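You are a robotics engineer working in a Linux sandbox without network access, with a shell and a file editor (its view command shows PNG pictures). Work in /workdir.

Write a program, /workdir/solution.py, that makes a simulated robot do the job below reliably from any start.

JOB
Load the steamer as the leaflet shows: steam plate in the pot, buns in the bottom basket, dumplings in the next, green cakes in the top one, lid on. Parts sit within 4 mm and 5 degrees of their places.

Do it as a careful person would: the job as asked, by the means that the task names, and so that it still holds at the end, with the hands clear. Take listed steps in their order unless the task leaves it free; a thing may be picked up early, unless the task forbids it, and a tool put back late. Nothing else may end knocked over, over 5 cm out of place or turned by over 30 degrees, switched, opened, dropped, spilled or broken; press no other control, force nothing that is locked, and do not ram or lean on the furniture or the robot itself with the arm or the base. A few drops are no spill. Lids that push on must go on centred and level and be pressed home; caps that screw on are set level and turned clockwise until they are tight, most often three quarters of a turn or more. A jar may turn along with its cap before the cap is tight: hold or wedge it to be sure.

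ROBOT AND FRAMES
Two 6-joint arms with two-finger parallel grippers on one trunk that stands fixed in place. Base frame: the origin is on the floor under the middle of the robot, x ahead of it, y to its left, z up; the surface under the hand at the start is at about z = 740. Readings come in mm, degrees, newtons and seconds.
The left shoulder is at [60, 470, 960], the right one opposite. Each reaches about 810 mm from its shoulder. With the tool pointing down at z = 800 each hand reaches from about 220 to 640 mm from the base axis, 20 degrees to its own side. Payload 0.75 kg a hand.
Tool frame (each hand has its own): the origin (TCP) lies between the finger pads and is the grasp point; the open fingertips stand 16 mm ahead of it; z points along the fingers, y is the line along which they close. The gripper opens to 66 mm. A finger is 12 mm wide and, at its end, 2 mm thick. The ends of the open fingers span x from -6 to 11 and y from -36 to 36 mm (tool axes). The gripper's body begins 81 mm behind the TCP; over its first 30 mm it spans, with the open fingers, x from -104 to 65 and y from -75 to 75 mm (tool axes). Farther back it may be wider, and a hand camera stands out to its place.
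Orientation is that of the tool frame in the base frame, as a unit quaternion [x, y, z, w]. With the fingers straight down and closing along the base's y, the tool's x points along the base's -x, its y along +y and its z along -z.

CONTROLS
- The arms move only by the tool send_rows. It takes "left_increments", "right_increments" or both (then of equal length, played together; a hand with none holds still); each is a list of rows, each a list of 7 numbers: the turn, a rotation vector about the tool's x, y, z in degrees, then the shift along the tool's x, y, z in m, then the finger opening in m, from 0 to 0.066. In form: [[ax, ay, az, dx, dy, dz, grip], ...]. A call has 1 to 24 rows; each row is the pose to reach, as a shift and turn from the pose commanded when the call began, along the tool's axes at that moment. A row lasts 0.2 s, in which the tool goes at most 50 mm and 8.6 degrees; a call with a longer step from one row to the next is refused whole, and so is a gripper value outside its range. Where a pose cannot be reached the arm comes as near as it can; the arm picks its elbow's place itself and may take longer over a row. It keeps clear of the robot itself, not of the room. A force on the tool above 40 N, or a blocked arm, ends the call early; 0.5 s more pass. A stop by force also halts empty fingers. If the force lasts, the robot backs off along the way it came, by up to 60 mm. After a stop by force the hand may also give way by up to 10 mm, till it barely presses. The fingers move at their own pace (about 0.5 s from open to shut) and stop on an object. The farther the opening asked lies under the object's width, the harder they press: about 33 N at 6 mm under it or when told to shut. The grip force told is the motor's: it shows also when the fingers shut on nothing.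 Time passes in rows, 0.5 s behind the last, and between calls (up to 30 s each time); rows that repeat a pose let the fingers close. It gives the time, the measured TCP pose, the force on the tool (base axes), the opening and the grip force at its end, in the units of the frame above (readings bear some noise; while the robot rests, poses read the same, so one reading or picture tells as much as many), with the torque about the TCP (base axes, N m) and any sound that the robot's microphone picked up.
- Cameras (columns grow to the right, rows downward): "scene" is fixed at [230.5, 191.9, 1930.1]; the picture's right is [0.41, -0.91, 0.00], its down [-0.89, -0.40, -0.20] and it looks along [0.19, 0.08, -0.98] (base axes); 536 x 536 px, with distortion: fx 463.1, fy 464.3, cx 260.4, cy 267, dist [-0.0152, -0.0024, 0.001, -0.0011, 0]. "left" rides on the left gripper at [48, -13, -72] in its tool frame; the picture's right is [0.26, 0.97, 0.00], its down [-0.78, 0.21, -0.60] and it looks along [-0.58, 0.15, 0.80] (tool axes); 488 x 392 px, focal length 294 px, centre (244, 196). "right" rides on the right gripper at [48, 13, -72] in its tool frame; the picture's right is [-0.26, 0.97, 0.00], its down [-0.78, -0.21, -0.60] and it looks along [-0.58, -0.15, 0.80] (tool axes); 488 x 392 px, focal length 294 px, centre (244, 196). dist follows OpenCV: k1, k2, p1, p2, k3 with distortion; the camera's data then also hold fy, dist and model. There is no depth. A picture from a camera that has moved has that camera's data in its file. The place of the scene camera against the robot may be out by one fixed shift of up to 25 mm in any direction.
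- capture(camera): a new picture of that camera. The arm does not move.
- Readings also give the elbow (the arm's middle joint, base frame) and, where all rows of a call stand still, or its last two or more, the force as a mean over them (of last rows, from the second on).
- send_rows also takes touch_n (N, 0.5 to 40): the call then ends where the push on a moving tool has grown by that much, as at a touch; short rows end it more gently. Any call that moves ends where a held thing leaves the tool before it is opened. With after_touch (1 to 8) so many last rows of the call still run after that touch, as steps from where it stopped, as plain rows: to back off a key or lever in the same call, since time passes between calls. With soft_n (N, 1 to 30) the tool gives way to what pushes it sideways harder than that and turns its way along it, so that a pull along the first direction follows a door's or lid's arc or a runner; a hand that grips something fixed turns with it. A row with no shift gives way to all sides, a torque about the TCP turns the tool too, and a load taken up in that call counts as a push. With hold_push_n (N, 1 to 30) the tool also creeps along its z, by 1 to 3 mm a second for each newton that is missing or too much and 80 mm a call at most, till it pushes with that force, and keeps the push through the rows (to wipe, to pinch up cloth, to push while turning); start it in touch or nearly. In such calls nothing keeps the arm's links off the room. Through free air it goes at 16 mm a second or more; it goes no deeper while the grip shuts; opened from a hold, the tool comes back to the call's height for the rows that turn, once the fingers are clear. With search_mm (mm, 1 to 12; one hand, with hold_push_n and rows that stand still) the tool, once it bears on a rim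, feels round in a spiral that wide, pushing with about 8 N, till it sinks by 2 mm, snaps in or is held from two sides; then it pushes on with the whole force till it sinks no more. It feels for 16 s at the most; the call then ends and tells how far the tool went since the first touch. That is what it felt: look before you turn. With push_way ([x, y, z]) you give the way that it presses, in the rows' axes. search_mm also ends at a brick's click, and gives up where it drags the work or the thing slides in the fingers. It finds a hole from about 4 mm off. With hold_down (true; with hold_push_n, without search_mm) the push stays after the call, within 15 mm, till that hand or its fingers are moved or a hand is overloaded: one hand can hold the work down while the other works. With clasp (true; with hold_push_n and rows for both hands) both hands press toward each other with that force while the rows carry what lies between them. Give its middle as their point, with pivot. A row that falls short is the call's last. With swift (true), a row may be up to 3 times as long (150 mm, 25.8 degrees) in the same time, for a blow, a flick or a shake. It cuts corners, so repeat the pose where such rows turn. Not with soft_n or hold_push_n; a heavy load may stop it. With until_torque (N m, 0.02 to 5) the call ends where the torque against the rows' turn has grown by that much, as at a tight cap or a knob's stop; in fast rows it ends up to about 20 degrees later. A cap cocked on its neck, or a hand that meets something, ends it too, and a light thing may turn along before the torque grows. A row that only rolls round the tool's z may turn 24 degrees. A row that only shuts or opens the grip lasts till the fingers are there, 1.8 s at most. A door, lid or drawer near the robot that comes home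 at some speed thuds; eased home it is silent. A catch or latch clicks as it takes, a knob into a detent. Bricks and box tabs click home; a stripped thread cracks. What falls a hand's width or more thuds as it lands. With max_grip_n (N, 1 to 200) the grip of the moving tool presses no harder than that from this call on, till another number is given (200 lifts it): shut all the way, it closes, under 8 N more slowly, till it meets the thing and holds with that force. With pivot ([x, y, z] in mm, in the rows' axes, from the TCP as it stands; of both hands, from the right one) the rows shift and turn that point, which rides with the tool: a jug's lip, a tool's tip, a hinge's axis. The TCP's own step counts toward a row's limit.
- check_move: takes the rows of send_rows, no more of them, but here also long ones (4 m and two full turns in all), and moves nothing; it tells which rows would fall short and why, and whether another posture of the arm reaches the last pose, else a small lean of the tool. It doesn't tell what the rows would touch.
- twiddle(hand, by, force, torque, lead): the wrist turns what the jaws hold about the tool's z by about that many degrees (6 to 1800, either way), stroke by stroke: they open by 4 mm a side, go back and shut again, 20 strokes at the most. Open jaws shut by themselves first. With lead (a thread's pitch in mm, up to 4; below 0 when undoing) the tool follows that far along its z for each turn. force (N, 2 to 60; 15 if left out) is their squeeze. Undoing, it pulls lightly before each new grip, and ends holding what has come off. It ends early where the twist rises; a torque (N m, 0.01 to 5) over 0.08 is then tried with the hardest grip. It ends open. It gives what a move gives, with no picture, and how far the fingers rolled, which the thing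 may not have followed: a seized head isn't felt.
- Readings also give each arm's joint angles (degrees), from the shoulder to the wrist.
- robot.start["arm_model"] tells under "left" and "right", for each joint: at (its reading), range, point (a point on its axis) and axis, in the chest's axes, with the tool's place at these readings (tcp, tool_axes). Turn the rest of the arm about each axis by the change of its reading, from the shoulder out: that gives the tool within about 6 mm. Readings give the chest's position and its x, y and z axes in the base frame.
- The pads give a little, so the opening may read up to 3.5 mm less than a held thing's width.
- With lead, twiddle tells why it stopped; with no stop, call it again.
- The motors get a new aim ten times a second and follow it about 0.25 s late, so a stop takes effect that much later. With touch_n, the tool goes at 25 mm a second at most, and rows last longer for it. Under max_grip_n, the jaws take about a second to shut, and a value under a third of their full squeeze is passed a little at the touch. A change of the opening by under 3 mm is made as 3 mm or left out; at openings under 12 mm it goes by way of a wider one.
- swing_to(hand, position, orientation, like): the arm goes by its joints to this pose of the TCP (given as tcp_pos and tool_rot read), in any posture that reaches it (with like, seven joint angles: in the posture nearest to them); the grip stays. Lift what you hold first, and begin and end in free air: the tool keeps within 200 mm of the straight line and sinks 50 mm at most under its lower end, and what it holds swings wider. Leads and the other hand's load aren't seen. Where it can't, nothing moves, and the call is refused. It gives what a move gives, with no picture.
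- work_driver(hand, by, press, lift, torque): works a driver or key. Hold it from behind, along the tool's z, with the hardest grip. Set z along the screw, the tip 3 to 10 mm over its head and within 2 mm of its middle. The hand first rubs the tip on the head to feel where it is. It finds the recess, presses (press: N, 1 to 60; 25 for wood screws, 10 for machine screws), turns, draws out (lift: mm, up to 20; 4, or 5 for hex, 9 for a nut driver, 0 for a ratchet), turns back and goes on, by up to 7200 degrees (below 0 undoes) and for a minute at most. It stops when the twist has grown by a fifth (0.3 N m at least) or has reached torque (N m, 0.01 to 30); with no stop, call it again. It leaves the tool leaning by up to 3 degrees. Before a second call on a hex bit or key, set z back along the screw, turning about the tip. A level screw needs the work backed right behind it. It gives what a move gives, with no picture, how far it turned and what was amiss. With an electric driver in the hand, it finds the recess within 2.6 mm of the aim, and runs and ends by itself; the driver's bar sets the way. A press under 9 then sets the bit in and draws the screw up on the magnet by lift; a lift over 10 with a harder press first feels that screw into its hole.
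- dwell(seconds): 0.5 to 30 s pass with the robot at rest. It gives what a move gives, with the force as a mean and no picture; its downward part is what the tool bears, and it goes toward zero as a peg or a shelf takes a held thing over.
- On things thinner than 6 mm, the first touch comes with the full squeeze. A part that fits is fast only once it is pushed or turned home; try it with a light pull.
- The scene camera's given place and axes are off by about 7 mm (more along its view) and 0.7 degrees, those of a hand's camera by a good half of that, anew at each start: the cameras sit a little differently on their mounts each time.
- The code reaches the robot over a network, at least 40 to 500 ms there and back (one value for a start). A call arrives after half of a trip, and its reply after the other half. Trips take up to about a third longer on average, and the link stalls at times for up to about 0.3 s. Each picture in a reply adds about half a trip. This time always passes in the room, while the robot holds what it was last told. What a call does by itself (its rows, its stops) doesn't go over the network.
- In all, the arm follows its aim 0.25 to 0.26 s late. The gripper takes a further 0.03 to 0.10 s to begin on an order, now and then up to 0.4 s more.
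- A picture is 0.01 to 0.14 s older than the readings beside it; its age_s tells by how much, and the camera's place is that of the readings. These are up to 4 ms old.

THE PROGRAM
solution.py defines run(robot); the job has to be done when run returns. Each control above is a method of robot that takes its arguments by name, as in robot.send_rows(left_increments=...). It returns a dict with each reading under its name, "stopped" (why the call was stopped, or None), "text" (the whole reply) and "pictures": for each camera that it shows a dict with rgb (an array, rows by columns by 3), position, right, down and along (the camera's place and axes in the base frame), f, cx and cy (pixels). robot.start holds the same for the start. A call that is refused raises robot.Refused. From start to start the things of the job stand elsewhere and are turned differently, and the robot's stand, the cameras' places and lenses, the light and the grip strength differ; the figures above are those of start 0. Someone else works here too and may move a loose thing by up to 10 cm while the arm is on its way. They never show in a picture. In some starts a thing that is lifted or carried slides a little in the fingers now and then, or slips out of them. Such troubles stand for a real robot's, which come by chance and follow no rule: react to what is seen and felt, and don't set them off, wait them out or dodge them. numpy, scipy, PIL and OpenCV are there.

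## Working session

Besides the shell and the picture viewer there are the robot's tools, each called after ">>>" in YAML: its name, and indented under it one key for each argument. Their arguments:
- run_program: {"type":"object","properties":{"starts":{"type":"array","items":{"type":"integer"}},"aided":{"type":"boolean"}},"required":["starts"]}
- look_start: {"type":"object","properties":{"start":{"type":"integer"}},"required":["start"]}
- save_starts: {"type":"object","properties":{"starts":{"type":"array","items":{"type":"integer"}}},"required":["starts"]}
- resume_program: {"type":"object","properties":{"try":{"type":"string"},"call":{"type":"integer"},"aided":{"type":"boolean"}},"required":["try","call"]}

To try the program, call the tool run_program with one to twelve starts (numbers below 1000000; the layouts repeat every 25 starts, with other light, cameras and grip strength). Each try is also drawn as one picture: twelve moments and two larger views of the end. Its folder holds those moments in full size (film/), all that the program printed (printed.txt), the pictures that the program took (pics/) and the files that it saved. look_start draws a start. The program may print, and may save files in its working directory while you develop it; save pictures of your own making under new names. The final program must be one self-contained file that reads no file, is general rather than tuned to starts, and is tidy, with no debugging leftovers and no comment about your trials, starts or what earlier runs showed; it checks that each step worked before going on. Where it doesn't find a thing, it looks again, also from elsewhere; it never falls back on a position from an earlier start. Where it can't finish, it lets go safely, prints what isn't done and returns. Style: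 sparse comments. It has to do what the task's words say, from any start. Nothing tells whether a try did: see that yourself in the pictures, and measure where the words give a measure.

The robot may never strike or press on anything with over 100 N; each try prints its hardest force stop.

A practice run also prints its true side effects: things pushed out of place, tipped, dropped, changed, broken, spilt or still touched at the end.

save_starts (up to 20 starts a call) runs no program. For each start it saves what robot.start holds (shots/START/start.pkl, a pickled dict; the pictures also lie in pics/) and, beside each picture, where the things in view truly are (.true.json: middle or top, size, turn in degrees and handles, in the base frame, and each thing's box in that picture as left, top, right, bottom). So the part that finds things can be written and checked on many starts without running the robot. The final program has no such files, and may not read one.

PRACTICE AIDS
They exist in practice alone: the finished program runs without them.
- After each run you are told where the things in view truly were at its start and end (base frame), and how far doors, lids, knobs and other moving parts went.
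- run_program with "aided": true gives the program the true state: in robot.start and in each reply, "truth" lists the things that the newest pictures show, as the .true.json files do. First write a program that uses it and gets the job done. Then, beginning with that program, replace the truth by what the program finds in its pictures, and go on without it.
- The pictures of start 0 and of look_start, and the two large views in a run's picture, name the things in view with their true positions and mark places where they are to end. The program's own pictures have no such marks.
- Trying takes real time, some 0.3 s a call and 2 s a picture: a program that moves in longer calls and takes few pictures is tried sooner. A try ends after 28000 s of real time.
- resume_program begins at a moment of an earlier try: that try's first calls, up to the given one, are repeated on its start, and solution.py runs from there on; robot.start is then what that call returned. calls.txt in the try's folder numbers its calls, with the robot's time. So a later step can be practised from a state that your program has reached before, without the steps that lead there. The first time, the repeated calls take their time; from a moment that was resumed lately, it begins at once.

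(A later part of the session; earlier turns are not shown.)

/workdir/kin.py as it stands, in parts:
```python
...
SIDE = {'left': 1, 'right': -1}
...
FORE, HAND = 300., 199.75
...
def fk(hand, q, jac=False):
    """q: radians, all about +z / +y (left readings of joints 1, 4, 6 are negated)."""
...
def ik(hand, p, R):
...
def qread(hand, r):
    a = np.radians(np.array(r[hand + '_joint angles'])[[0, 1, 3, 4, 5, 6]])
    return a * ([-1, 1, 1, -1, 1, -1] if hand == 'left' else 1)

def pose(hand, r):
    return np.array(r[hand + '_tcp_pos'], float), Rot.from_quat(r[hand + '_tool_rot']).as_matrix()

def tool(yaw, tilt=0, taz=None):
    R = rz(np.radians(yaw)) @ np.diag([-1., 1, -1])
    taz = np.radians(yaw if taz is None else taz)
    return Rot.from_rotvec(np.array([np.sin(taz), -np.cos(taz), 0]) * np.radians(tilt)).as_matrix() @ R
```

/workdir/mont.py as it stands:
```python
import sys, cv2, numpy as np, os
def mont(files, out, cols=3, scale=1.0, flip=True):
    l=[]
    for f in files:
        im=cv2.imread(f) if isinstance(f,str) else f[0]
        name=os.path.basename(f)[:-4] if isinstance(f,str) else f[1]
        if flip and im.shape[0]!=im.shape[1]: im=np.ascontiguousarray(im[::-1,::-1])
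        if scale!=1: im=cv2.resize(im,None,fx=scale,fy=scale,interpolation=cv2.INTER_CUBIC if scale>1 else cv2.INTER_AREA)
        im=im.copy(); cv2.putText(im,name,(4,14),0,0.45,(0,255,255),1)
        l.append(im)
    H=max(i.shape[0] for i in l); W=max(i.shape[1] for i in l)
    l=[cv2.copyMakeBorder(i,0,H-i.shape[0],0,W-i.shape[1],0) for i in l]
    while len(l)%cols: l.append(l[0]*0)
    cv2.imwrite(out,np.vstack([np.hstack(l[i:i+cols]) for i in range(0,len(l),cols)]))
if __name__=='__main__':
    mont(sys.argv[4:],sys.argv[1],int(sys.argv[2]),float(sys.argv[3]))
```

```bash
cd /workdir; cat > t2.py <<'EOF'
import pickle,sys
from kin import *
np.set_printoptions(precision=2, suppress=True, linewidth=190, formatter={'float':lambda x:'%6.2f'%x})
log=pickle.load(open(sys.argv[1],'rb'))
qp=None
for e in log[int(sys.argv[2]):int(sys.argv[3])]:
    h=e['hand']; qc=ik(h,e['p'],e['R']); p,R=pose(h,e['r']); q=ik(h,p,R); qr=qread(h,e['r'])
    _,_,J=fk(h,q,True); J=J.copy(); J[:3]/=1000
    tau=J.T@np.r_[e['r'][h+'_force'],e['r'][h+'_moment']]
    print('%-6s'%e['tag'],'%5.1f'%e['r']['time'],'dqc',np.degrees(qc-(qc if qp is None else qp))[:3],'err',np.degrees(q-qc),'dp',p-e['p'],'tau',tau[:5])
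    qp=qc
EOF
python3 t2.py runs/004_start0/log.pkl 1 76
```

```text
swing    4.0 dqc [  0.00   0.00   0.00] err [ -0.37   0.21   0.98   0.13   0.24  -0.50] dp [ -5.20  -1.30  -7.70] tau [  0.41   0.65   2.28   0.10   1.72]
dwell    5.8 dqc [  0.00   0.00   0.00] err [ -0.13   0.45   0.64   0.11   0.23  -0.27] dp [ -3.20   0.20  -7.90] tau [  0.14   0.79   1.75   0.09   1.19]
dwell    9.7 dqc [  0.00   0.00   0.00] err [ -0.13   0.52   0.55   0.14   0.13  -0.38] dp [ -2.50   0.10  -8.00] tau [ -0.21   0.36   1.31  -0.06   0.98]
go30    10.9 dqc [  0.00   1.55   7.07] err [  0.06   0.41  -0.94   0.09   1.14  -0.07] dp [  0.40   0.80   0.90] tau [ -0.38  -0.90  -0.55  -0.11   0.02]
dwell   12.7 dqc [  0.00   0.00   0.00] err [  0.09   0.49  -0.74   0.08   0.86  -0.05] dp [  0.50   1.00  -0.80] tau [ -0.39  -0.98  -0.88  -0.12  -0.21]
go30    14.0 dqc [  0.00  -1.55  -7.07] err [  0.10   1.88   0.87   0.08  -0.05  -0.16] dp [ -2.40   2.10 -22.30] tau [ -0.28   1.46   1.17  -0.07   0.23]
dwell   15.8 dqc [  0.00   0.00   0.00] err [  0.08   1.77   0.40   0.12   0.30  -0.19] dp [ -1.80   1.80 -18.80] tau [ -0.17   0.97   0.91  -0.05   0.23]
go30    17.1 dqc [ -2.07  -9.91  15.65] err [  0.15   2.68  -0.87  -0.10   0.64  -0.08] dp [  2.30   0.10 -18.00] tau [ -0.18  -0.34  -2.24  -0.09  -1.51]
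dwell   18.9 dqc [  0.00   0.00   0.00] err [  0.13   2.39  -0.36  -0.11   0.42   0.02] dp [  0.80   0.50 -18.30] tau [ -0.06  -0.23  -2.14  -0.07  -1.44]
go30    20.2 dqc [  2.07   9.91 -15.65] err [ -0.01   0.07   0.86   0.15   0.05  -0.15] dp [ -3.10   1.50  -5.60] tau [ -0.36   1.06   2.44  -0.07   1.53]
dwell   22.0 dqc [  0.00   0.00   0.00] err [  0.02   0.36   0.39   0.15   0.22  -0.12] dp [ -1.80   1.30  -5.70] tau [  0.02   0.56   2.30   0.06   1.65]
go30    23.3 dqc [  5.66  -3.08   5.01] err [  0.08   2.70  -0.43   0.24   0.41  -0.20] dp [  1.10   1.30 -22.00] tau [  0.49  -0.82  -2.76   0.24  -1.83]
dwell   25.1 dqc [  0.00   0.00   0.00] err [  0.15   2.59  -0.29   0.10   0.37   0.02] dp [  0.70   1.60 -21.80] tau [ -0.48  -0.07  -2.32  -0.18  -1.83]
go30    26.4 dqc [ -5.66   3.08  -5.01] err [  0.52   0.23   0.92  -0.18  -0.11   0.43] dp [ -1.60   4.90  -7.40] tau [  0.05   0.99   2.54  -0.01   1.61]
dwell   28.2 dqc [  0.00   0.00   0.00] err [  0.45   0.44   0.51  -0.17   0.10   0.37] dp [ -0.90   4.10  -7.00] tau [ -0.18   1.04   2.28  -0.08   1.39]
go10    30.3 dqc [  0.00   1.55   7.07] err [  0.26   0.01   0.40  -0.16   0.05   0.08] dp [ -1.30   2.40  -2.40] tau [ -0.18  -1.50  -1.06  -0.05  -0.14]
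dwell   32.1 dqc [  0.00   0.00   0.00] err [  0.22   0.15   0.36  -0.05   0.08   0.00] dp [ -1.30   2.40  -3.50] tau [  0.19  -0.96  -0.80   0.05  -0.15]
go10    34.1 dqc [  0.00  -1.55  -7.07] err [  0.15   1.52   0.95   0.03  -0.23  -0.10] dp [ -2.00   2.30 -19.30] tau [  0.19   1.24   1.65   0.04   0.74]
dwell   36.0 dqc [  0.00   0.00   0.00] err [  0.15   1.49   0.82   0.03  -0.08  -0.10] dp [ -2.00   2.30 -18.40] tau [ -0.42   0.92   1.33  -0.20   0.62]
go10    38.0 dqc [ -2.07  -9.91  15.65] err [  0.13   1.95   0.52  -0.10  -0.01  -0.10] dp [ -1.50   1.40 -19.30] tau [  0.55  -0.47  -2.54   0.20  -1.62]
dwell   39.8 dqc [  0.00   0.00   0.00] err [  0.11   1.87   0.69  -0.09  -0.10  -0.12] dp [ -2.00   1.40 -19.50] tau [  0.06  -0.30  -2.32   0.01  -1.54]
go10    41.9 dqc [  2.07   9.91 -15.65] err [ -0.20  -0.11   1.67   0.19  -0.59  -0.35] dp [ -4.60   0.30  -8.30] tau [ -0.15   0.64   2.36  -0.02   1.64]
dwell   43.7 dqc [  0.00   0.00   0.00] err [ -0.12   0.08   1.30   0.06  -0.43  -0.24] dp [ -3.60   0.30  -8.00] tau [ -0.09   1.22   2.48  -0.01   1.44]
go10    45.6 dqc [  5.66  -3.08   5.01] err [ -0.03   2.32   0.46   0.12  -0.12  -0.17] dp [ -1.10   0.40 -23.40] tau [ -0.16  -0.67  -2.61  -0.01  -1.76]
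dwell   47.4 dqc [  0.00   0.00   0.00] err [ -0.02   2.25   0.58   0.13  -0.17  -0.27] dp [ -1.40   0.60 -23.40] tau [ -0.33  -0.27  -2.14  -0.11  -1.56]
go10    49.3 dqc [ -5.66   3.08  -5.01] err [  0.08   0.44   0.72  -0.10  -0.11  -0.13] dp [ -2.00   1.10  -8.10] tau [  0.59   1.02   2.82   0.15   1.86]
dwell   51.1 dqc [  0.00   0.00   0.00] err [  0.06   0.50   0.59  -0.11  -0.05  -0.04] dp [ -1.80   0.80  -8.00] tau [  0.50   1.01   2.47   0.10   1.57]
go3     55.4 dqc [  0.00   1.55   7.07] err [  0.04   0.28  -0.21  -0.13   0.38  -0.02] dp [ -0.50   0.10  -1.60] tau [  0.29  -1.31  -1.13   0.04  -0.27]
dwell   57.2 dqc [  0.00   0.00   0.00] err [  0.04   0.35  -0.24  -0.15   0.47  -0.03] dp [ -0.70   0.10  -2.10] tau [ -0.05  -0.97  -0.89  -0.04  -0.21]
go3     61.5 dqc [  0.00  -1.55  -7.07] err [  0.03   1.69   0.87  -0.08  -0.23  -0.21] dp [ -2.20   0.70 -20.40] tau [ -0.25   1.27   1.57  -0.10   0.61]
dwell   63.3 dqc [  0.00   0.00   0.00] err [  0.03   1.78   0.54  -0.09   0.01  -0.20] dp [ -1.70   0.60 -19.50] tau [ -0.30   0.98   1.20  -0.12   0.48]
go3     67.5 dqc [ -2.07  -9.91  15.65] err [  0.13   2.35   0.00  -0.10   0.11  -0.10] dp [  0.30   0.70 -19.80] tau [  0.13  -0.64  -2.56   0.04  -1.54]
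dwell   69.4 dqc [  0.00   0.00   0.00] err [  0.12   2.29   0.09  -0.10   0.08   0.00] dp [  0.00   0.70 -19.80] tau [ -0.16  -0.35  -2.28  -0.08  -1.49]
go3     73.6 dqc [  2.07   9.91 -15.65] err [ -0.09   0.41   0.62   0.15   0.05  -0.23] dp [ -2.40   0.50  -7.40] tau [ -0.34   0.70   2.60  -0.10   1.83]
dwell   75.5 dqc [  0.00   0.00   0.00] err [ -0.08   0.47   0.48   0.14   0.13  -0.21] dp [ -2.10   0.50  -7.20] tau [  0.12   0.69   2.07   0.07   1.35]
go3     79.7 dqc [  5.66  -3.08   5.01] err [ -0.30   2.64  -0.16   0.16   0.18  -0.45] dp [ -0.10  -2.20 -22.90] tau [  0.07  -0.30  -2.34   0.07  -1.71]
dwell   81.5 dqc [  0.00   0.00   0.00] err [ -0.29   2.56  -0.08   0.17   0.19  -0.55] dp [ -0.40  -2.00 -22.60] tau [ -0.41  -0.34  -2.49  -0.10  -1.84]
go3     85.8 dqc [ -5.66   3.08  -5.01] err [  0.25   0.21   0.97  -0.13  -0.14   0.04] dp [ -2.40   2.80  -7.50] tau [  0.50   1.26   2.54   0.17   1.47]
dwell   87.6 dqc [  0.00   0.00   0.00] err [  0.25   0.29   0.80  -0.14  -0.05   0.15] dp [ -2.10   2.60  -7.30] tau [ -0.36   0.50   2.07  -0.20   1.45]
zstep   88.7 dqc [  0.00   0.07   0.66] err [  0.20   0.27   0.23  -0.08   0.32  -0.01] dp [ -1.30   2.10  -4.00] tau [  0.49  -0.85  -0.13   0.16   0.40]
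zstep   89.7 dqc [  0.00   0.08   0.64] err [  0.19   0.38  -0.14  -0.14   0.22  -0.01] dp [  0.30   1.30  -2.80] tau [  0.39  -0.97  -1.00   0.09  -0.32]
zstep   90.7 dqc [  0.00   0.09   0.62] err [  0.16   0.44   0.17  -0.06   0.09  -0.06] dp [ -0.50   1.50  -5.10] tau [  0.38  -1.41  -1.26   0.10  -0.30]
zstep   91.8 dqc [  0.00   0.10   0.61] err [  0.10   0.34   0.10  -0.12   0.02  -0.11] dp [ -0.30   0.60  -3.70] tau [  0.01  -0.96  -0.94  -0.10  -0.25]
zstep   92.8 dqc [  0.00   0.11   0.59] err [  0.11   0.32   0.03  -0.13   0.11  -0.09] dp [ -0.30   0.70  -3.20] tau [ -0.15  -1.13  -1.00  -0.09  -0.23]
zstep   93.8 dqc [  0.00   0.12   0.57] err [  0.11   0.44  -0.15  -0.15   0.27  -0.09] dp [ -0.20   0.60  -3.40] tau [  0.56  -0.75  -0.68   0.16  -0.16]
zstep   94.9 dqc [  0.00   0.13   0.56] err [  0.09   0.46  -0.32  -0.12   0.32  -0.11] dp [  0.30   0.30  -2.60] tau [ -0.01  -1.41  -1.37  -0.07  -0.40]
zstep   95.9 dqc [  0.00   0.14   0.54] err [  0.10   0.37  -0.00  -0.15   0.21  -0.09] dp [ -0.60   0.70  -3.50] tau [ -0.13  -1.39  -1.45  -0.13  -0.49]
zstep   96.9 dqc [  0.00  -0.14  -0.54] err [  0.09   0.56   0.47  -0.11   0.01  -0.12] dp [ -1.90   1.10  -7.90] tau [ -0.45  -0.03   1.10  -0.20   0.86]
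zstep   98.0 dqc [  0.00  -0.13  -0.56] err [  0.05   0.71   0.84  -0.05  -0.16  -0.05] dp [ -2.90   1.30 -11.30] tau [  0.22   1.03   2.28   0.03   1.33]
zstep   99.0 dqc [  0.00  -0.12  -0.57] err [  0.04   0.82   0.96   0.03  -0.14  -0.08] dp [ -3.30   1.60 -13.00] tau [ -0.08   1.37   2.24  -0.07   1.12]
zstep  100.1 dqc [  0.00  -0.11  -0.59] err [  0.01   0.90   0.76   0.05  -0.13  -0.12] dp [ -2.50   1.10 -12.60] tau [  0.23   0.88   1.61   0.04   0.87]
zstep  101.1 dqc [  0.00  -0.10  -0.61] err [  0.04   0.93   0.72   0.05  -0.11  -0.09] dp [ -2.20   1.30 -12.60] tau [ -0.16   1.29   2.00  -0.12   1.01]
zstep  102.1 dqc [  0.00  -0.09  -0.62] err [  0.03   1.13   0.65   0.01  -0.02  -0.08] dp [ -2.20   1.10 -14.10] tau [  0.10   0.56   1.61  -0.00   1.02]
zstep  103.2 dqc [  0.00  -0.08  -0.64] err [  0.06   1.08   0.70   0.00  -0.03  -0.06] dp [ -2.20   1.30 -14.00] tau [ -0.32   1.35   2.37  -0.15   1.31]
zstep  104.2 dqc [  0.00  -0.07  -0.66] err [  0.02   1.09   0.84   0.01  -0.17  -0.10] dp [ -2.20   1.00 -14.80] tau [ -0.06   1.59   2.28  -0.03   1.09]
ystep  105.3 dqc [  0.22  -0.15   0.24] err [ -0.16   1.22   0.49   0.05   0.04  -0.40] dp [ -2.10  -0.70 -14.10] tau [ -0.24   0.83   1.69  -0.10   1.00]
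ystep  106.3 dqc [  0.22  -0.15   0.24] err [ -0.16   1.44   0.10   0.05   0.22  -0.29] dp [ -1.20  -1.00 -13.90] tau [ -0.31  -0.09  -0.38  -0.13  -0.21]
ystep  107.3 dqc [  0.22  -0.14   0.24] err [ -0.18   1.57  -0.11   0.06   0.30  -0.30] dp [ -0.70  -1.30 -13.90] tau [ -0.18  -0.18  -0.80  -0.04  -0.53]
ystep  108.4 dqc [  0.22  -0.14   0.23] err [ -0.20   1.59  -0.08   0.20   0.16  -0.34] dp [ -0.20  -1.10 -14.20] tau [  0.12  -0.47  -1.74   0.02  -1.16]
ystep  109.4 dqc [  0.22  -0.14   0.23] err [ -0.24   1.87  -0.19   0.17   0.20  -0.27] dp [ -0.10  -1.70 -16.20] tau [ -0.60  -1.13  -2.16  -0.18  -1.21]
ystep  110.5 dqc [ -0.22   0.14  -0.23] err [ -0.02   1.71   0.09   0.14   0.10  -0.15] dp [ -0.20   0.40 -16.20] tau [  0.37   0.44  -0.01   0.19  -0.21]
ystep  111.5 dqc [ -0.22   0.14  -0.23] err [  0.03   1.55   0.27   0.12   0.07  -0.10] dp [ -0.70   1.00 -15.80] tau [  0.24   0.62   1.03   0.10   0.59]
ystep  112.5 dqc [ -0.22   0.14  -0.24] err [  0.09   1.38   0.53  -0.01  -0.04  -0.02] dp [ -1.30   1.30 -15.70] tau [  0.06   0.97   1.86   0.01   1.06]
ystep  113.6 dqc [ -0.22   0.15  -0.24] err [  0.13   1.16   0.85  -0.00  -0.25   0.01] dp [ -1.70   1.80 -15.40] tau [ -0.23   0.77   1.09  -0.12   0.53]
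ystep  114.6 dqc [ -0.22   0.15  -0.24] err [ -0.01   0.98   0.88   0.04  -0.22  -0.25] dp [ -2.30   0.80 -14.00] tau [  0.28   0.80   1.99   0.07   1.23]
xstep  115.7 dqc [ -0.08  -0.43   0.71] err [  0.03   1.58   0.16  -0.01   0.13  -0.20] dp [ -0.60   0.50 -15.50] tau [ -0.29  -0.42  -1.72  -0.13  -1.19]
xstep  116.7 dqc [ -0.08  -0.43   0.70] err [  0.02   1.99   0.19  -0.07   0.04  -0.22] dp [ -0.50   0.10 -19.30] tau [ -0.03  -0.29  -2.16  -0.03  -1.59]
xstep  117.8 dqc [ -0.08  -0.43   0.69] err [  0.06   2.33   0.12  -0.01   0.02  -0.08] dp [  0.00   0.50 -21.90] tau [  0.16  -0.85  -2.78   0.05  -1.88]
xstep  118.8 dqc [ -0.08  -0.42   0.69] err [  0.05   2.51   0.15  -0.05   0.02  -0.19] dp [ -0.20   0.40 -23.70] tau [  0.12  -0.71  -2.81   0.01  -1.96]
xstep  119.9 dqc [ -0.08  -0.42   0.68] err [  0.10   2.75  -0.20  -0.06   0.14  -0.14] dp [  0.90   0.40 -23.80] tau [  0.04  -0.32  -2.56  -0.05  -1.88]
xstep  120.9 dqc [  0.08   0.42  -0.68] err [ -0.02   2.08   0.77  -0.05  -0.16  -0.15] dp [ -2.20   0.40 -23.20] tau [  0.15   1.53   1.35   0.01   0.32]
xstep  121.9 dqc [  0.08   0.42  -0.69] err [ -0.08   1.71   0.68  -0.07  -0.18  -0.20] dp [ -2.00  -0.30 -19.40] tau [  0.07   1.25   1.63  -0.01   0.68]
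xstep  123.0 dqc [  0.08   0.43  -0.69] err [ -0.19   1.23   0.92   0.02  -0.28  -0.43] dp [ -2.80  -0.80 -16.40] tau [  0.01   0.91   1.76  -0.01   0.98]
xstep  124.0 dqc [  0.08   0.43  -0.70] err [ -0.26   0.87   1.05   0.07  -0.28  -0.39] dp [ -3.50  -1.10 -13.90] tau [  0.28   1.06   2.04   0.05   1.13]
xstep  125.0 dqc [  0.08   0.43  -0.71] err [ -0.21   0.29   1.00   0.07  -0.34  -0.34] dp [ -3.00  -0.80  -8.30] tau [ -0.16   0.55   2.24  -0.08   1.57]
```

```bash
cd /workdir; cat > plot.py <<'EOF'
import numpy as np, cv2
def plot(panels, out, W=760, H=260, cols=2):
    ims=[]
    COL=[(200,0,0),(0,0,220),(0,150,0),(0,140,200),(160,0,160),(100,100,0),(0,0,0),(120,120,120)]
    for title,series in panels:
        im=np.full((H,W,3),255,np.uint8)
        xs=np.concatenate([np.asarray(s[0],float) for s in series]); ys=np.concatenate([np.asarray(s[1],float) for s in series])
        x0,x1,y0,y1=np.nanmin(xs),np.nanmax(xs),np.nanmin(ys),np.nanmax(ys)
        if x1==x0:x1+=1
        if y1==y0:y1+=1
        f=lambda x,y:(int(50+(x-x0)/(x1-x0)*(W-60)),int(H-22-(y-y0)/(y1-y0)*(H-44)))
        for t in np.linspace(y0,y1,6):
            cv2.line(im,f(x0,t),f(x1,t),(225,225,225)); cv2.putText(im,'%.2f'%t,(0,f(x0,t)[1]),0,.4,(0,0,0))
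        for t in np.linspace(x0,x1,7):
            cv2.line(im,f(t,y0),f(t,y1),(225,225,225)); cv2.putText(im,'%.1f'%t,(f(t,y0)[0]-25,H-6),0,.4,(0,0,0))
        for k,s in enumerate(series):
            pts=[f(x,y) for x,y in zip(s[0],s[1]) if np.isfinite(x) and np.isfinite(y)]
            for p in pts: cv2.circle(im,p,2,COL[k%8],-1)
            if len(s)>2 and len(pts): cv2.polylines(im,[np.array(pts)],False,COL[k%8])
        cv2.putText(im,title,(55,14),0,.5,(0,0,0)); ims.append(im)
    while len(ims)%cols: ims.append(ims[0]*0+255)
    cv2.imwrite(out,np.vstack([np.hstack(ims[i:i+cols]) for i in range(0,len(ims),cols)]))
EOF
cat > t3.py <<'EOF'
import pickle,sys
from kin import *
from plot import plot
pan=[[] for j in range(6)]
for f in sys.argv[1:]:
    log=pickle.load(open(f,'rb'))[1:]
    QC=np.degrees([ik(e['hand'],e['p'],e['R']) for e in log]); Q=np.degrees([ik(e['hand'],*pose(e['hand'],e['r'])) for e in log])
    for j in range(6): pan[j].append((np.arange(len(Q)),(Q-QC)[:,j],1))
plot([('j%d'%(j+1),pan[j]) for j in range(6)],'tmp/a.png')
EOF
python3 t3.py runs/004_start0/log.pkl runs/004_start1/log.pkl
```

```text
(no output)
```

View /workdir/tmp/a.png

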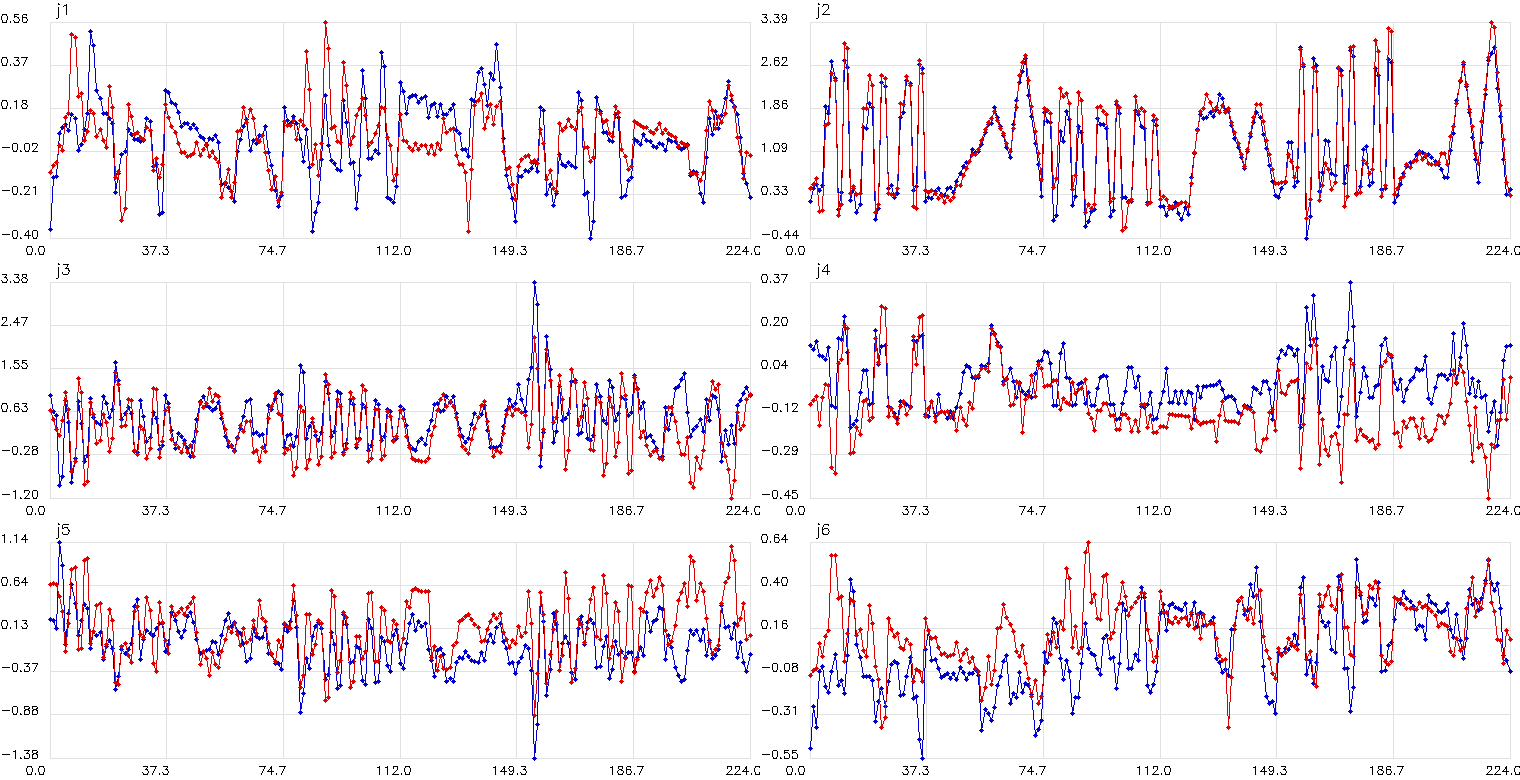

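```bash
cd /workdir; cat > t2.py <<'EOF'
import pickle,sys
from kin import *
np.set_printoptions(precision=2, suppress=True, linewidth=190, formatter={'float':lambda x:'%6.2f'%x})
log=pickle.load(open(sys.argv[1],'rb'))
D=[]
for e in log[1:]:
    h=e['hand']; qc=ik(h,e['p'],e['R']); p,R=pose(h,e['r']); q=ik(h,p,R); qr=qread(h,e['r'])
    p2,R2=fk(h,qr)
    D.append(np.r_[np.degrees(q-qr),p-p2,Rot.from_matrix(R2.T@R).as_rotvec(degrees=True)])
D=np.array(D); print(D.mean(0)); print(D.std(0))
for e in log[1:22]:
    h=e['hand']; qc=ik(h,e['p'],e['R']); p,R=pose(h,e['r']); qr=qread(h,e['r'])
    print('%-6s'%e['tag'],np.degrees(qr),np.degrees(qr-qc),Rot.from_matrix(R@e['R'].T).as_rotvec(degrees=True),p-e['p'])
print([ (e['r']['chest position'],e['r']['chest axes']) for e in log[1:4]])
EOF
python3 t2.py runs/004_start0/log.pkl
```

```text
[  0.00  -0.02   0.03   0.01  -0.05  -0.05   0.09   0.02   0.08  -0.01  -0.05  -0.04]
[  0.04   0.05   0.09   0.06   0.08   0.07   0.23   0.29   0.31   0.05   0.06   0.06]
swing  [-19.20  28.40  66.60   0.30  76.50  -1.30] [ -0.37   0.24   1.00   0.15   0.26  -0.44] [  0.51   1.33   0.12] [ -5.20  -1.30  -7.70]
dwell  [-19.00  28.60  66.30   0.30  76.50  -1.10] [ -0.17   0.44   0.70   0.15   0.26  -0.24] [  0.49   1.21   0.12] [ -3.20   0.20  -7.90]
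dwell  [-18.90  28.60  66.20   0.30  76.40  -1.10] [ -0.07   0.44   0.60   0.15   0.16  -0.24] [  0.46   1.10   0.24] [ -2.50   0.10  -8.00]
go30   [-18.80  30.20  71.70   0.30  68.80  -0.90] [  0.03   0.49  -0.97   0.14   1.18  -0.02] [  0.27   0.56   0.12] [  0.40   0.80   0.90]
dwell  [-18.70  30.20  72.00   0.30  68.50  -0.90] [  0.13   0.49  -0.67   0.14   0.88  -0.02] [  0.27   0.56   0.12] [  0.50   1.00  -0.80]
go30   [-18.70  30.00  66.50   0.30  76.20  -0.90] [  0.13   1.84   0.90   0.15  -0.04  -0.04] [  0.92   2.54   0.25] [ -2.40   2.10 -22.30]
dwell  [-18.70  30.00  65.90   0.20  76.60  -0.90] [  0.13   1.84   0.30   0.05   0.36  -0.04] [  0.88   2.32   0.26] [ -1.80   1.80 -18.80]
go30   [-20.80  21.00  80.40   0.40  71.20  -3.00] [  0.10   2.75  -0.85  -0.13   0.69   0.04] [  0.77   2.34   0.25] [  2.30   0.10 -18.00]
dwell  [-20.80  20.70  80.80   0.50  71.10  -3.00] [  0.10   2.45  -0.45  -0.03   0.59   0.04] [  0.78   2.33   0.13] [  0.80   0.50 -18.30]
go30   [-18.80  28.30  66.30   0.30  76.50  -1.00] [  0.03   0.14   0.70   0.15   0.26  -0.14] [  0.43   0.88   0.13] [ -3.10   1.50  -5.60]
dwell  [-18.80  28.60  65.90   0.30  76.60  -0.90] [  0.03   0.44   0.30   0.15   0.36  -0.04] [  0.43   0.88   0.13] [ -1.80   1.30  -5.70]
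go30   [-13.10  27.80  70.10  -0.70  74.80   4.90] [  0.07   2.72  -0.51   0.17   0.46  -0.09] [  0.81   2.56   0.24] [  1.10   1.30 -22.00]
dwell  [-13.00  27.70  70.30  -0.70  74.80   5.00] [  0.17   2.62  -0.31   0.17   0.46   0.01] [  0.70   2.58   0.12] [  0.70   1.60 -21.80]
go30   [-18.30  28.40  66.50  -0.10  76.20  -0.30] [  0.53   0.24   0.90  -0.25  -0.04   0.56] [  0.23   1.02   0.11] [ -1.60   4.90  -7.40]
dwell  [-18.40  28.60  66.20  -0.00  76.30  -0.40] [  0.43   0.44   0.60  -0.15   0.06   0.46] [  0.23   1.02   0.11] [ -0.90   4.10  -7.00]
go10   [-18.60  29.80  73.00  -0.00  67.80  -0.70] [  0.23   0.09   0.33  -0.16   0.18   0.18] [  0.02   0.48   0.22] [ -1.30   2.40  -2.40]
dwell  [-18.60  29.90  73.10   0.10  67.70  -0.70] [  0.23   0.19   0.43  -0.06   0.08   0.18] [  0.15   0.57   0.22] [ -1.30   2.40  -3.50]
go10   [-18.60  29.70  66.60   0.10  76.10  -0.80] [  0.23   1.54   1.00  -0.05  -0.14   0.06] [  0.74   2.11   0.25] [ -2.00   2.30 -19.30]
dwell  [-18.60  29.70  66.40   0.10  76.10  -0.80] [  0.23   1.54   0.80  -0.05  -0.14   0.06] [  0.74   2.11   0.25] [ -2.00   2.30 -18.40]
go10   [-20.80  20.30  81.70   0.40  70.60  -3.00] [  0.10   2.05   0.45  -0.13   0.09   0.04] [  0.77   2.34   0.25] [ -1.50   1.40 -19.30]
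dwell  [-20.80  20.20  81.80   0.50  70.50  -3.00] [  0.10   1.95   0.55  -0.03  -0.01   0.04] [  0.77   2.34   0.25] [ -2.00   1.40 -19.50]
[([0.1, -0.1, 960.1], [[1.0, 0.0, 0.0], [0.0, 1.0, 0.0], [0.0, 0.0, 1.0]]), ([0.1, -0.1, 960.1], [[1.0, 0.0, 0.0], [0.0, 1.0, 0.0], [0.0, 0.0, 1.0]]), ([0.1, -0.1, 960.1], [[1.0, 0.0, 0.0], [0.0, 1.0, 0.0], [0.0, 0.0, 1.0]])]
```

```bash
cd /workdir; cat > exp2.py <<'EOF'
import pickle
def reach(hand, q):
    p, R = fk(hand, q)
    w = p - R[:, 2] * HAND
    return np.hypot(w[0] - 60, w[1] - 470 * SIDE[hand])

def band(hand, q):
    r = reach(hand, q)
    lo = np.radians([-.15, .25, -.1, -.1, -.15, -.2]); hi = np.radians([.15, .5 + .0043 * r, .8, .1, .25, .2])
    return lo, hi

def ok(q):
    if q is None: return False
    d = np.degrees(q)
    return -100 < d[1] < 67 and 20 < d[2] < 170 and 8 < d[4] < 120 and abs(d[3]) < 120 and abs(d[5]) < 150

class Arm:
    def __init__(s, robot, hand, log):
        s.robot, s.hand, s.log = robot, hand, log
        s.g = 0.066
    def swing(s, p, R):
        r = s.robot.swing_to(hand=s.hand, position=list(map(float, p)), orientation=Rot.from_matrix(R).as_quat().tolist())
        s.qc = ik(s.hand, p, R); s.qd = s.qc; s.note('swing', r)
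    def note(s, tag, r):
        r = dict(r); r.pop('text'); r.pop('truth', None); s.r = r
        s.q = qread(s.hand, r)
        s.log.append(dict(tag=tag, hand=s.hand, qc=s.qc.copy(), qd=s.qd.copy(), r=r))
    def send(s, Q, tag):
        for i in range(0, len(Q), 24):
            p0, R0 = fk(s.hand, s.qc); rows = []
            for q in Q[i:i + 24]:
                p, R = fk(s.hand, q)
                rows.append(list(Rot.from_matrix(R0.T @ R).as_rotvec(degrees=True)) + list(R0.T @ (p - p0) / 1000) + [s.g])
            r = s.robot.send_rows(**{s.hand + '_increments': rows})
            s.qc = q; s.note(tag if i + 24 >= len(Q) else 'part', r)
    def go(s, p, R, step=25, hold=2, tag='go'):
        q1 = ik(s.hand, p, R); q0 = s.q; p0, R0 = fk(s.hand, q0)
        w = Rot.from_matrix(R0.T @ R).as_rotvec(degrees=True)
        n = int(np.ceil(1.5 * max(np.linalg.norm(p - p0) / step, np.linalg.norm(w) / 4.5, 1.5)))
        e = q0 - s.qc; Q = []; qp = q0
        for t in np.arange(1, n + 1) / n:
            t = t * t * (3 - 2 * t)
            q = q0 + (q1 - q0) * t
            lo, hi = band(s.hand, q)
            want = np.clip(e - 15 * (q - qp), np.minimum(lo, e), np.maximum(hi, e))
            want = np.where(q > qp, np.maximum(want, lo), np.minimum(want, hi))
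            e = e + np.clip(want - e, -.02, .02); qp = q
            Q.append(q - e)
        s.qd = q1
        s.send(Q + [Q[-1]] * hold, tag)
    def pic(s):
        r = s.robot.capture(camera=s.hand)
        s.log.append(dict(tag='pic', hand=s.hand, pic=r['pictures'][s.hand], truth=r.get('truth'), r=s.r, qc=s.qc.copy(), qd=s.qd.copy()))

def run(robot):
    log = []
    rng = np.random.default_rng(int(robot.start['left_tcp_pos'][0]))
    L = Arm(robot, 'left', log); Rr = Arm(robot, 'right', log)
    Rr.swing([280, -450, 1050], tool(0)); L.swing([300, 450, 1050], tool(0))
    r = robot.capture(camera='scene'); log.append(dict(tag='scene', pic=r['pictures']['scene'], truth=r.get('truth')))
    for A, n, ylim in ((L, 34, (0, 650)), (Rr, 20, (-380, 50))):
        for k in range(n):
            while True:
                p = np.array([rng.uniform(270, 600), rng.uniform(*ylim), rng.uniform(900, 1060)])
                az = np.degrees(np.arctan2(p[1] - 470 * SIDE[A.hand], p[0] - 60))
                R = tool(az + rng.uniform(-50, 50), rng.uniform(-15, 25), az + rng.uniform(-30, 30))
                if not ok(ik(A.hand, p, R)): continue
                d = R @ [-.58, 0, .8]; c = p + R @ [48, 0, -72]; h = c + d * (760 - c[2]) / d[2]
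                if 330 < h[0] < 680 and -250 < h[1] < 620: break
            A.go(p, R); A.go(p, R, tag='fix'); A.pic()
        A.go(np.array([280, 450 * SIDE[A.hand], 1050.]), tool(0))
        for g in (.066, .04, .02, 0):
            A.g = g; A.send([A.qc] * 5, 'grip'); A.pic()
    pickle.dump(log, open('log.pkl', 'wb'))
EOF
cat kin.py exp2.py > solution.py
```

```text
(no output)
```

>>> run_program:
  starts: [0,4,16,22]
  aided: true

```text
start 0: the program ran to its end; ended at 427 s after 195 calls; force stops 0; side effects: none; picture: runs/005_start0/film.png
truly, at the start (base frame, mm): steamer pot middle [565.0, 300.0, 788.0], turned -30.0 degrees; steam plate middle [681.0, -119.0, 751.0], turned 92.0 degrees; bamboo steamer basket middle [581.0, 515.0, 766.0], turned -94.0 degrees; frozen white bun middle [319.0, 315.0, 764.0], turned -166.0 degrees; frozen white bun middle [412.0, 321.0, 764.0], turned -53.0 degrees; frozen white bun middle [334.0, 242.0, 764.0], turned -16.0 degrees; frozen white bun middle [412.0, 242.0, 764.0], turned 21.0 degrees; bamboo steamer basket middle [479.0, 775.0, 766.0], turned -164.0 degrees; frozen yellow dumpling middle [501.0, -67.0, 756.0], turned -134.0 degrees; frozen yellow dumpling middle [432.0, 113.0, 764.0], turned -155.0 degrees; frozen yellow dumpling middle [346.0, 110.0, 764.0], turned 79.0 degrees; frozen yellow dumpling middle [378.0, -213.0, 756.0], turned -37.0 degrees; frozen yellow dumpling middle [393.0, 8.0, 764.0], turned -125.0 degrees; bamboo steamer basket middle [375.0, 495.0, 766.0], turned -40.0 degrees; frozen green rice cake middle [283.0, 108.0, 755.0], turned -98.0 degrees; frozen green rice cake middle [303.0, -42.0, 758.0], turned -26.0 degrees
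truly, at the end (base frame, mm): steamer pot middle [565.0, 300.0, 788.0], turned -30.0 degrees; steam plate middle [681.0, -119.0, 751.0], turned 92.0 degrees; bamboo steamer basket middle [581.0, 515.0, 766.0], turned -94.0 degrees; frozen white bun middle [319.0, 315.0, 764.0], turned -166.0 degrees; frozen white bun middle [412.0, 321.0, 764.0], turned -53.0 degrees; frozen white bun middle [334.0, 242.0, 764.0], turned -16.0 degrees; frozen white bun middle [412.0, 242.0, 764.0], turned 21.0 degrees; bamboo steamer basket middle [479.0, 775.0, 766.0], turned -164.0 degrees; frozen yellow dumpling middle [501.0, -67.0, 756.0], turned -134.0 degrees; frozen yellow dumpling middle [432.0, 113.0, 764.0], turned -155.0 degrees; frozen yellow dumpling middle [346.0, 110.0, 764.0], turned 79.0 degrees; frozen yellow dumpling middle [378.0, -213.0, 756.0], turned -37.0 degrees; frozen yellow dumpling middle [393.0, 8.0, 764.0], turned -125.0 degrees; bamboo steamer basket middle [375.0, 495.0, 766.0], turned -40.0 degrees; frozen green rice cake middle [283.0, 108.0, 755.0], turned -98.0 degrees; frozen green rice cake middle [303.0, -42.0, 758.0], turned -26.0 degrees

start 4: the program ran to its end; ended at 380 s after 194 calls; force stops 0; side effects: none; picture: runs/005_start4/film.png
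truly, at the start (base frame, mm): steamer pot middle [565.0, 200.0, 788.0], turned -30.0 degrees; steam plate middle [635.0, -263.0, 751.0], turned -104.0 degrees; bamboo steamer basket middle [595.0, 433.0, 766.0], turned -87.0 degrees; frozen white bun middle [334.0, 221.0, 764.0], turned -90.0 degrees; frozen white bun middle [412.0, 221.0, 764.0], turned -53.0 degrees; frozen white bun middle [334.0, 142.0, 764.0], turned -16.0 degrees; frozen white bun middle [412.0, 142.0, 764.0], turned 21.0 degrees; bamboo steamer basket middle [575.0, 667.0, 766.0], turned -128.0 degrees; frozen yellow dumpling middle [318.0, 76.0, 764.0], turned -20.0 degrees; frozen yellow dumpling middle [412.0, 71.0, 764.0], turned -53.0 degrees; frozen yellow dumpling middle [349.0, -33.0, 764.0], turned 110.0 degrees; frozen yellow dumpling middle [412.0, 0.0, 764.0], turned 21.0 degrees; frozen yellow dumpling middle [344.0, -105.0, 764.0], turned -160.0 degrees; bamboo steamer basket middle [375.0, 395.0, 766.0], turned -40.0 degrees; frozen green rice cake middle [421.0, -80.0, 758.0], turned 74.0 degrees; frozen green rice cake middle [342.0, -183.0, 758.0], turned -40.0 degrees
truly, at the end (base frame, mm): steamer pot middle [565.0, 200.0, 788.0], turned -30.0 degrees; steam plate middle [635.0, -263.0, 751.0], turned -104.0 degrees; bamboo steamer basket middle [595.0, 433.0, 766.0], turned -87.0 degrees; frozen white bun middle [334.0, 221.0, 764.0], turned -90.0 degrees; frozen white bun middle [412.0, 221.0, 764.0], turned -53.0 degrees; frozen white bun middle [334.0, 142.0, 764.0], turned -16.0 degrees; frozen white bun middle [412.0, 142.0, 764.0], turned 21.0 degrees; bamboo steamer basket middle [575.0, 667.0, 766.0], turned -128.0 degrees; frozen yellow dumpling middle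 [318.0, 76.0, 764.0], turned -20.0 degrees; frozen yellow dumpling middle [412.0, 71.0, 764.0], turned -53.0 degrees; frozen yellow dumpling middle [349.0, -33.0, 764.0], turned 110.0 degrees; frozen yellow dumpling middle [412.0, 0.0, 764.0], turned 21.0 degrees; frozen yellow dumpling middle [344.0, -105.0, 764.0], turned -160.0 degrees; bamboo steamer basket middle [375.0, 395.0, 766.0], turned -40.0 degrees; frozen green rice cake middle [421.0, -80.0, 758.0], turned 74.0 degrees; frozen green rice cake middle [342.0, -183.0, 758.0], turned -40.0 degrees

start 16: the program ran to its end; ended at 403 s after 196 calls; force stops 0; side effects: none; picture: runs/005_start16/film.png
truly, at the start (base frame, mm): steamer pot middle [565.0, 100.0, 788.0], turned -30.0 degrees; steam plate middle [659.0, -308.0, 751.0], turned 22.0 degrees; bamboo steamer basket middle [628.0, 335.0, 766.0], turned -86.0 degrees; frozen white bun middle [326.0, 127.0, 764.0], turned 135.0 degrees; frozen white bun middle [412.0, 121.0, 764.0], turned -53.0 degrees; frozen white bun middle [284.0, 34.0, 761.0], turned 1.0 degrees; frozen white bun middle [412.0, 42.0, 764.0], turned 21.0 degrees; bamboo steamer basket middle [617.0, 591.0, 766.0], turned 20.0 degrees; frozen yellow dumpling middle [316.0, -27.0, 764.0], turned -51.0 degrees; frozen yellow dumpling middle [412.0, -29.0, 764.0], turned -53.0 degrees; frozen yellow dumpling middle [334.0, -100.0, 764.0], turned -16.0 degrees; frozen yellow dumpling middle [412.0, -100.0, 764.0], turned 21.0 degrees; frozen yellow dumpling middle [334.0, -171.0, 764.0], turned 58.0 degrees; bamboo steamer basket middle [401.0, 332.0, 766.0], turned -46.0 degrees; frozen green rice cake middle [330.0, -426.0, 750.0], turned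 -17.0 degrees; frozen green rice cake middle [494.0, -259.0, 750.0], turned 62.0 degrees
truly, at the end (base frame, mm): steamer pot middle [565.0, 100.0, 788.0], turned -30.0 degrees; steam plate middle [659.0, -308.0, 751.0], turned 22.0 degrees; bamboo steamer basket middle [628.0, 335.0, 766.0], turned -86.0 degrees; frozen white bun middle [326.0, 127.0, 764.0], turned 135.0 degrees; frozen white bun middle [412.0, 121.0, 764.0], turned -53.0 degrees; frozen white bun middle [284.0, 34.0, 761.0], turned 1.0 degrees; frozen white bun middle [412.0, 42.0, 764.0], turned 21.0 degrees; bamboo steamer basket middle [617.0, 591.0, 766.0], turned 20.0 degrees; bamboo steamer basket middle [401.0, 332.0, 766.0], turned -46.0 degrees; frozen green rice cake middle [330.0, -426.0, 750.0], turned -17.0 degrees; frozen green rice cake middle [494.0, -259.0, 750.0], turned 62.0 degrees; frozen green rice cake middle [409.0, -418.0, 750.0], turned 34.0 degrees; frozen green rice cake middle [480.0, -437.0, 750.0], turned -170.0 degrees; frozen green rice cake middle [320.0, -245.0, 758.0], turned -173.0 degrees; bamboo steamer lid middle [565.0, -105.0, 763.0], turned -90.0 degrees

start 22: the program ran to its end; ended at 365 s after 194 calls; force stops 0; side effects: none; picture: runs/005_start22/film.png
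truly, at the start (base frame, mm): steamer pot middle [515.0, 150.0, 788.0], turned -30.0 degrees; steam plate middle [656.0, -244.0, 751.0], turned -178.0 degrees; bamboo steamer basket middle [542.0, 363.0, 766.0], turned -88.0 degrees; frozen white bun middle [284.0, 171.0, 764.0], turned -90.0 degrees; frozen white bun middle [362.0, 171.0, 764.0], turned -53.0 degrees; frozen white bun middle [284.0, 92.0, 764.0], turned -16.0 degrees; frozen white bun middle [362.0, 92.0, 764.0], turned 21.0 degrees; bamboo steamer basket middle [429.0, 609.0, 766.0], turned -35.0 degrees; frozen yellow dumpling middle [284.0, 21.0, 764.0], turned -90.0 degrees; frozen yellow dumpling middle [362.0, 21.0, 764.0], turned -53.0 degrees; frozen yellow dumpling middle [300.0, -31.0, 764.0], turned -91.0 degrees; frozen yellow dumpling middle [362.0, -50.0, 764.0], turned 21.0 degrees; frozen yellow dumpling middle [284.0, -121.0, 764.0], turned 58.0 degrees; bamboo steamer basket middle [325.0, 345.0, 766.0], turned -40.0 degrees; frozen green rice cake middle [409.0, -185.0, 755.0], turned -82.0 degrees; frozen green rice cake middle [329.0, -355.0, 750.0], turned 170.0 degrees
truly, at the end (base frame, mm): steamer pot middle [515.0, 150.0, 788.0], turned -30.0 degrees; steam plate middle [656.0, -244.0, 751.0], turned -178.0 degrees; bamboo steamer basket middle [542.0, 363.0, 766.0], turned -88.0 degrees; frozen white bun middle [284.0, 171.0, 764.0], turned -90.0 degrees; frozen white bun middle [362.0, 171.0, 764.0], turned -53.0 degrees; frozen white bun middle [284.0, 92.0, 764.0], turned -16.0 degrees; frozen white bun middle [362.0, 92.0, 764.0], turned 21.0 degrees; bamboo steamer basket middle [429.0, 609.0, 766.0], turned -35.0 degrees; frozen yellow dumpling middle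 [284.0, 21.0, 764.0], turned -90.0 degrees; frozen yellow dumpling middle [300.0, -31.0, 764.0], turned -91.0 degrees; frozen yellow dumpling middle [362.0, -50.0, 764.0], turned 21.0 degrees; frozen yellow dumpling middle [284.0, -121.0, 764.0], turned 58.0 degrees; bamboo steamer basket middle [325.0, 345.0, 766.0], turned -40.0 degrees; frozen green rice cake middle [409.0, -185.0, 755.0], turned -82.0 degrees; frozen green rice cake middle [329.0, -355.0, 750.0], turned 170.0 degrees; frozen green rice cake middle [323.0, -261.0, 758.0], turned 64.0 degrees
```

```bash
cd /workdir; cat > t4.py <<'EOF'
import pickle,sys
from kin import *
np.set_printoptions(precision=2, suppress=True, linewidth=190, formatter={'float':lambda x:'%6.2f'%x})
for st in (0,4,16,22):
    log=pickle.load(open(f'runs/005_start{st}/log.pkl','rb'))
    for tag in ('go','fix'):
        D=np.array([np.r_[np.degrees(qread(e['hand'],e['r'])-e['qd']),pose(e['hand'],e['r'])[0]-fk(e['hand'],e['qd'])[0]] for e in log if e['tag']==tag])
        print(st,tag,D.mean(0),D.std(0))
    for h in ('left','right'):
        C=[]
        for e in log:
            if e['tag']=='pic' and e['hand']==h:
                p,R=pose(h,e['r']); c=e['pic']
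                Rc=np.array([c['right'],c['down'],c['along']]).T
                C.append(np.r_[R.T@(c['position']-p),Rot.from_matrix(R.T@Rc).as_rotvec(degrees=True)])
        print(h,np.mean(C,0),np.std(C,0),c['f'],c['cx'],c['cy'],c.get('dist'))
e=[e for e in log if e['tag']=='pic'][3]
print(e['truth'])
EOF
python3 t4.py; P=runs/005_start16/pics; python3 mont.py tmp/a.png 4 0.8 $(ls $P/*left.png | sed -n '2,9p') $(ls $P/*left.png | tail -4) $(ls $P/*right.png | tail -4)
```

```text
0 go [  0.01  -0.02  -0.05   0.00  -0.02   0.02   0.34   0.05   0.17] [  0.13   0.24   0.25   0.14   0.20   0.21   0.82   0.69   1.36]
0 fix [  0.01  -0.03  -0.09  -0.01   0.06   0.04   0.20   0.04   0.48] [  0.09   0.18   0.41   0.12   0.24   0.20   0.76   0.66   1.64]
left [ 47.60 -13.30 -71.92 -31.20 -24.00  72.49] [  0.31   0.45   0.22   0.05   0.05   0.06] 293.9 244.0 196.0 None
right [ 48.28  13.49 -72.25 -25.71 -33.41 100.82] [  0.43   0.22   0.28   0.06   0.09   0.05] 293.9 244.0 196.0 None
4 go [ -0.03  -0.04   0.01   0.04  -0.01  -0.03  -0.20  -0.09   0.00] [  0.10   0.21   0.32   0.12   0.26   0.18   0.60   0.67   1.06]
4 fix [ -0.02  -0.02   0.02   0.03  -0.01  -0.03  -0.10  -0.07  -0.08] [  0.09   0.17   0.29   0.11   0.27   0.13   0.59   0.55   1.12]
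left [ 48.27 -14.09 -71.75 -31.22 -24.00  72.52] [  0.74   0.26   0.17   0.05   0.05   0.05] 293.9 244.0 196.0 None
right [ 47.43  13.33 -72.16 -25.71 -33.45 100.84] [  0.23   0.52   0.21   0.06   0.05   0.04] 293.9 244.0 196.0 None
16 go [ -0.03  -0.03  -0.08   0.02   0.06  -0.06  -0.06  -0.28   0.25] [  0.11   0.29   0.31   0.14   0.20   0.17   0.71   0.65   1.61]
16 fix [ -0.02  -0.06   0.00   0.01  -0.01  -0.01   0.03  -0.11   0.26] [  0.09   0.20   0.19   0.12   0.17   0.14   0.64   0.60   1.20]
left [ 47.98 -13.51 -71.94 -31.14 -23.99  72.43] [  0.42   0.30   0.21   0.04   0.05   0.05] 293.9 244.0 196.0 None
right [ 48.12  13.46 -72.37 -25.66 -33.38 100.77] [  0.43   0.21   0.18   0.05   0.05   0.05] 293.9 244.0 196.0 None
22 go [ -0.03  -0.07   0.01   0.01  -0.00  -0.03  -0.22  -0.08   0.19] [  0.10   0.22   0.29   0.14   0.22   0.19   0.63   0.54   0.69]
22 fix [ -0.01  -0.08   0.07   0.01  -0.07  -0.00   0.01  -0.01   0.12] [  0.08   0.15   0.24   0.13   0.18   0.17   0.65   0.62   1.24]
left [ 48.69 -13.53 -72.05 -31.17 -24.02  72.44] [  0.40   0.34   0.19   0.05   0.05   0.05] 293.9 244.0 196.0 None
right [ 47.69  12.79 -72.29 -25.65 -33.40 100.79] [  0.18   0.38   0.23   0.07   0.06   0.04] 293.9 244.0 196.0 None
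[{'name': 'steamer pot', 'centre': [515.0, 150.0, 788.0], 'size': [200.0, 177.0, 97.0], 'yaw': -30.0, 'tilt': 0, 'foot_top_z': [740.0, 837.0]}, {'name': 'steam plate', 'centre': [656.0, -244.0, 751.0], 'size': [134.0, 134.0, 22.0], 'yaw': -178.0, 'tilt': 0, 'foot_top_z': [740.0, 762.0]}, {'name': 'bamboo steamer basket', 'centre': [542.0, 363.0, 766.0], 'size': [165.0, 165.0, 52.0], 'yaw': -88.0, 'tilt': 0, 'foot_top_z': [740.0, 792.0]}, {'name': 'frozen white bun', 'centre': [284.0, 171.0, 764.0], 'size': [50.0, 48.0, 33.0], 'yaw': -90.0, 'tilt': 0, 'foot_top_z': [748.0, 781.0]}, {'name': 'frozen white bun', 'centre': [362.0, 171.0, 764.0], 'size': [50.0, 48.0, 33.0], 'yaw': -53.0, 'tilt': 0, 'foot_top_z': [748.0, 781.0]}, {'name': 'frozen white bun', 'centre': [284.0, 92.0, 764.0], 'size': [50.0, 48.0, 33.0], 'yaw': -16.0, 'tilt': 0, 'foot_top_z': [748.0, 781.0]}, {'name': 'frozen white bun', 'centre': [362.0, 92.0, 764.0], 'size': [50.0, 48.0, 33.0], 'yaw': 21.0, 'tilt': 0, 'foot_top_z': [748.0, 781.0]}, {'name': 'bamboo steamer basket', 'centre': [429.0, 609.0, 766.0], 'size': [165.0, 165.0, 52.0], 'yaw': -35.0, 'tilt': 0, 'foot_top_z': [740.0, 792.0]}, {'name': 'frozen yellow dumpling', 'centre': [284.0, 21.0, 764.0], 'size': [36.0, 36.0, 33.0], 'yaw': -90.0, 'tilt': 0, 'foot_top_z': [748.0, 781.0]}, {'name': 'frozen yellow dumpling', 'centre': [362.0, 21.0, 764.0], 'size': [36.0, 36.0, 33.0], 'yaw': -53.0, 'tilt': 0, 'foot_top_z': [748.0, 781.0]}, {'name': 'frozen yellow dumpling', 'centre': [300.0, -31.0, 764.0], 'size': [36.0, 36.0, 33.0], 'yaw': -91.0, 'tilt': 0, 'foot_top_z': [748.0, 781.0]}, {'name': 'frozen yellow dumpling', 'centre': [362.0, -50.0, 764.0], 'size': [36.0, 36.0, 33.0], 'yaw': 21.0, 'tilt': 0, 'foot_top_z': [748.0, 781.0]}, {'name': 'frozen yellow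 dumpling', 'centre': [284.0, -121.0, 764.0], 'size': [36.0, 36.0, 33.0], 'yaw': 58.0, 'tilt': 0, 'foot_top_z': [748.0, 781.0]}, {'name': 'bamboo steamer basket', 'centre': [325.0, 345.0, 766.0], 'size': [165.0, 165.0, 52.0], 'yaw': -40.0, 'tilt': 0, 'foot_top_z': [740.0, 792.0]}, {'name': 'frozen green rice cake', 'centre': [409.0, -185.0, 755.0], 'size': [39.0, 38.0, 21.0], 'yaw': -82.0, 'tilt': 19, 'foot_top_z': [738.0, 772.0]}, {'name': 'frozen green rice cake', 'centre': [329.0, -355.0, 750.0], 'size': [39.0, 38.0, 21.0], 'yaw': 170.0, 'tilt': 0, 'foot_top_z': [740.0, 761.0]}]
```

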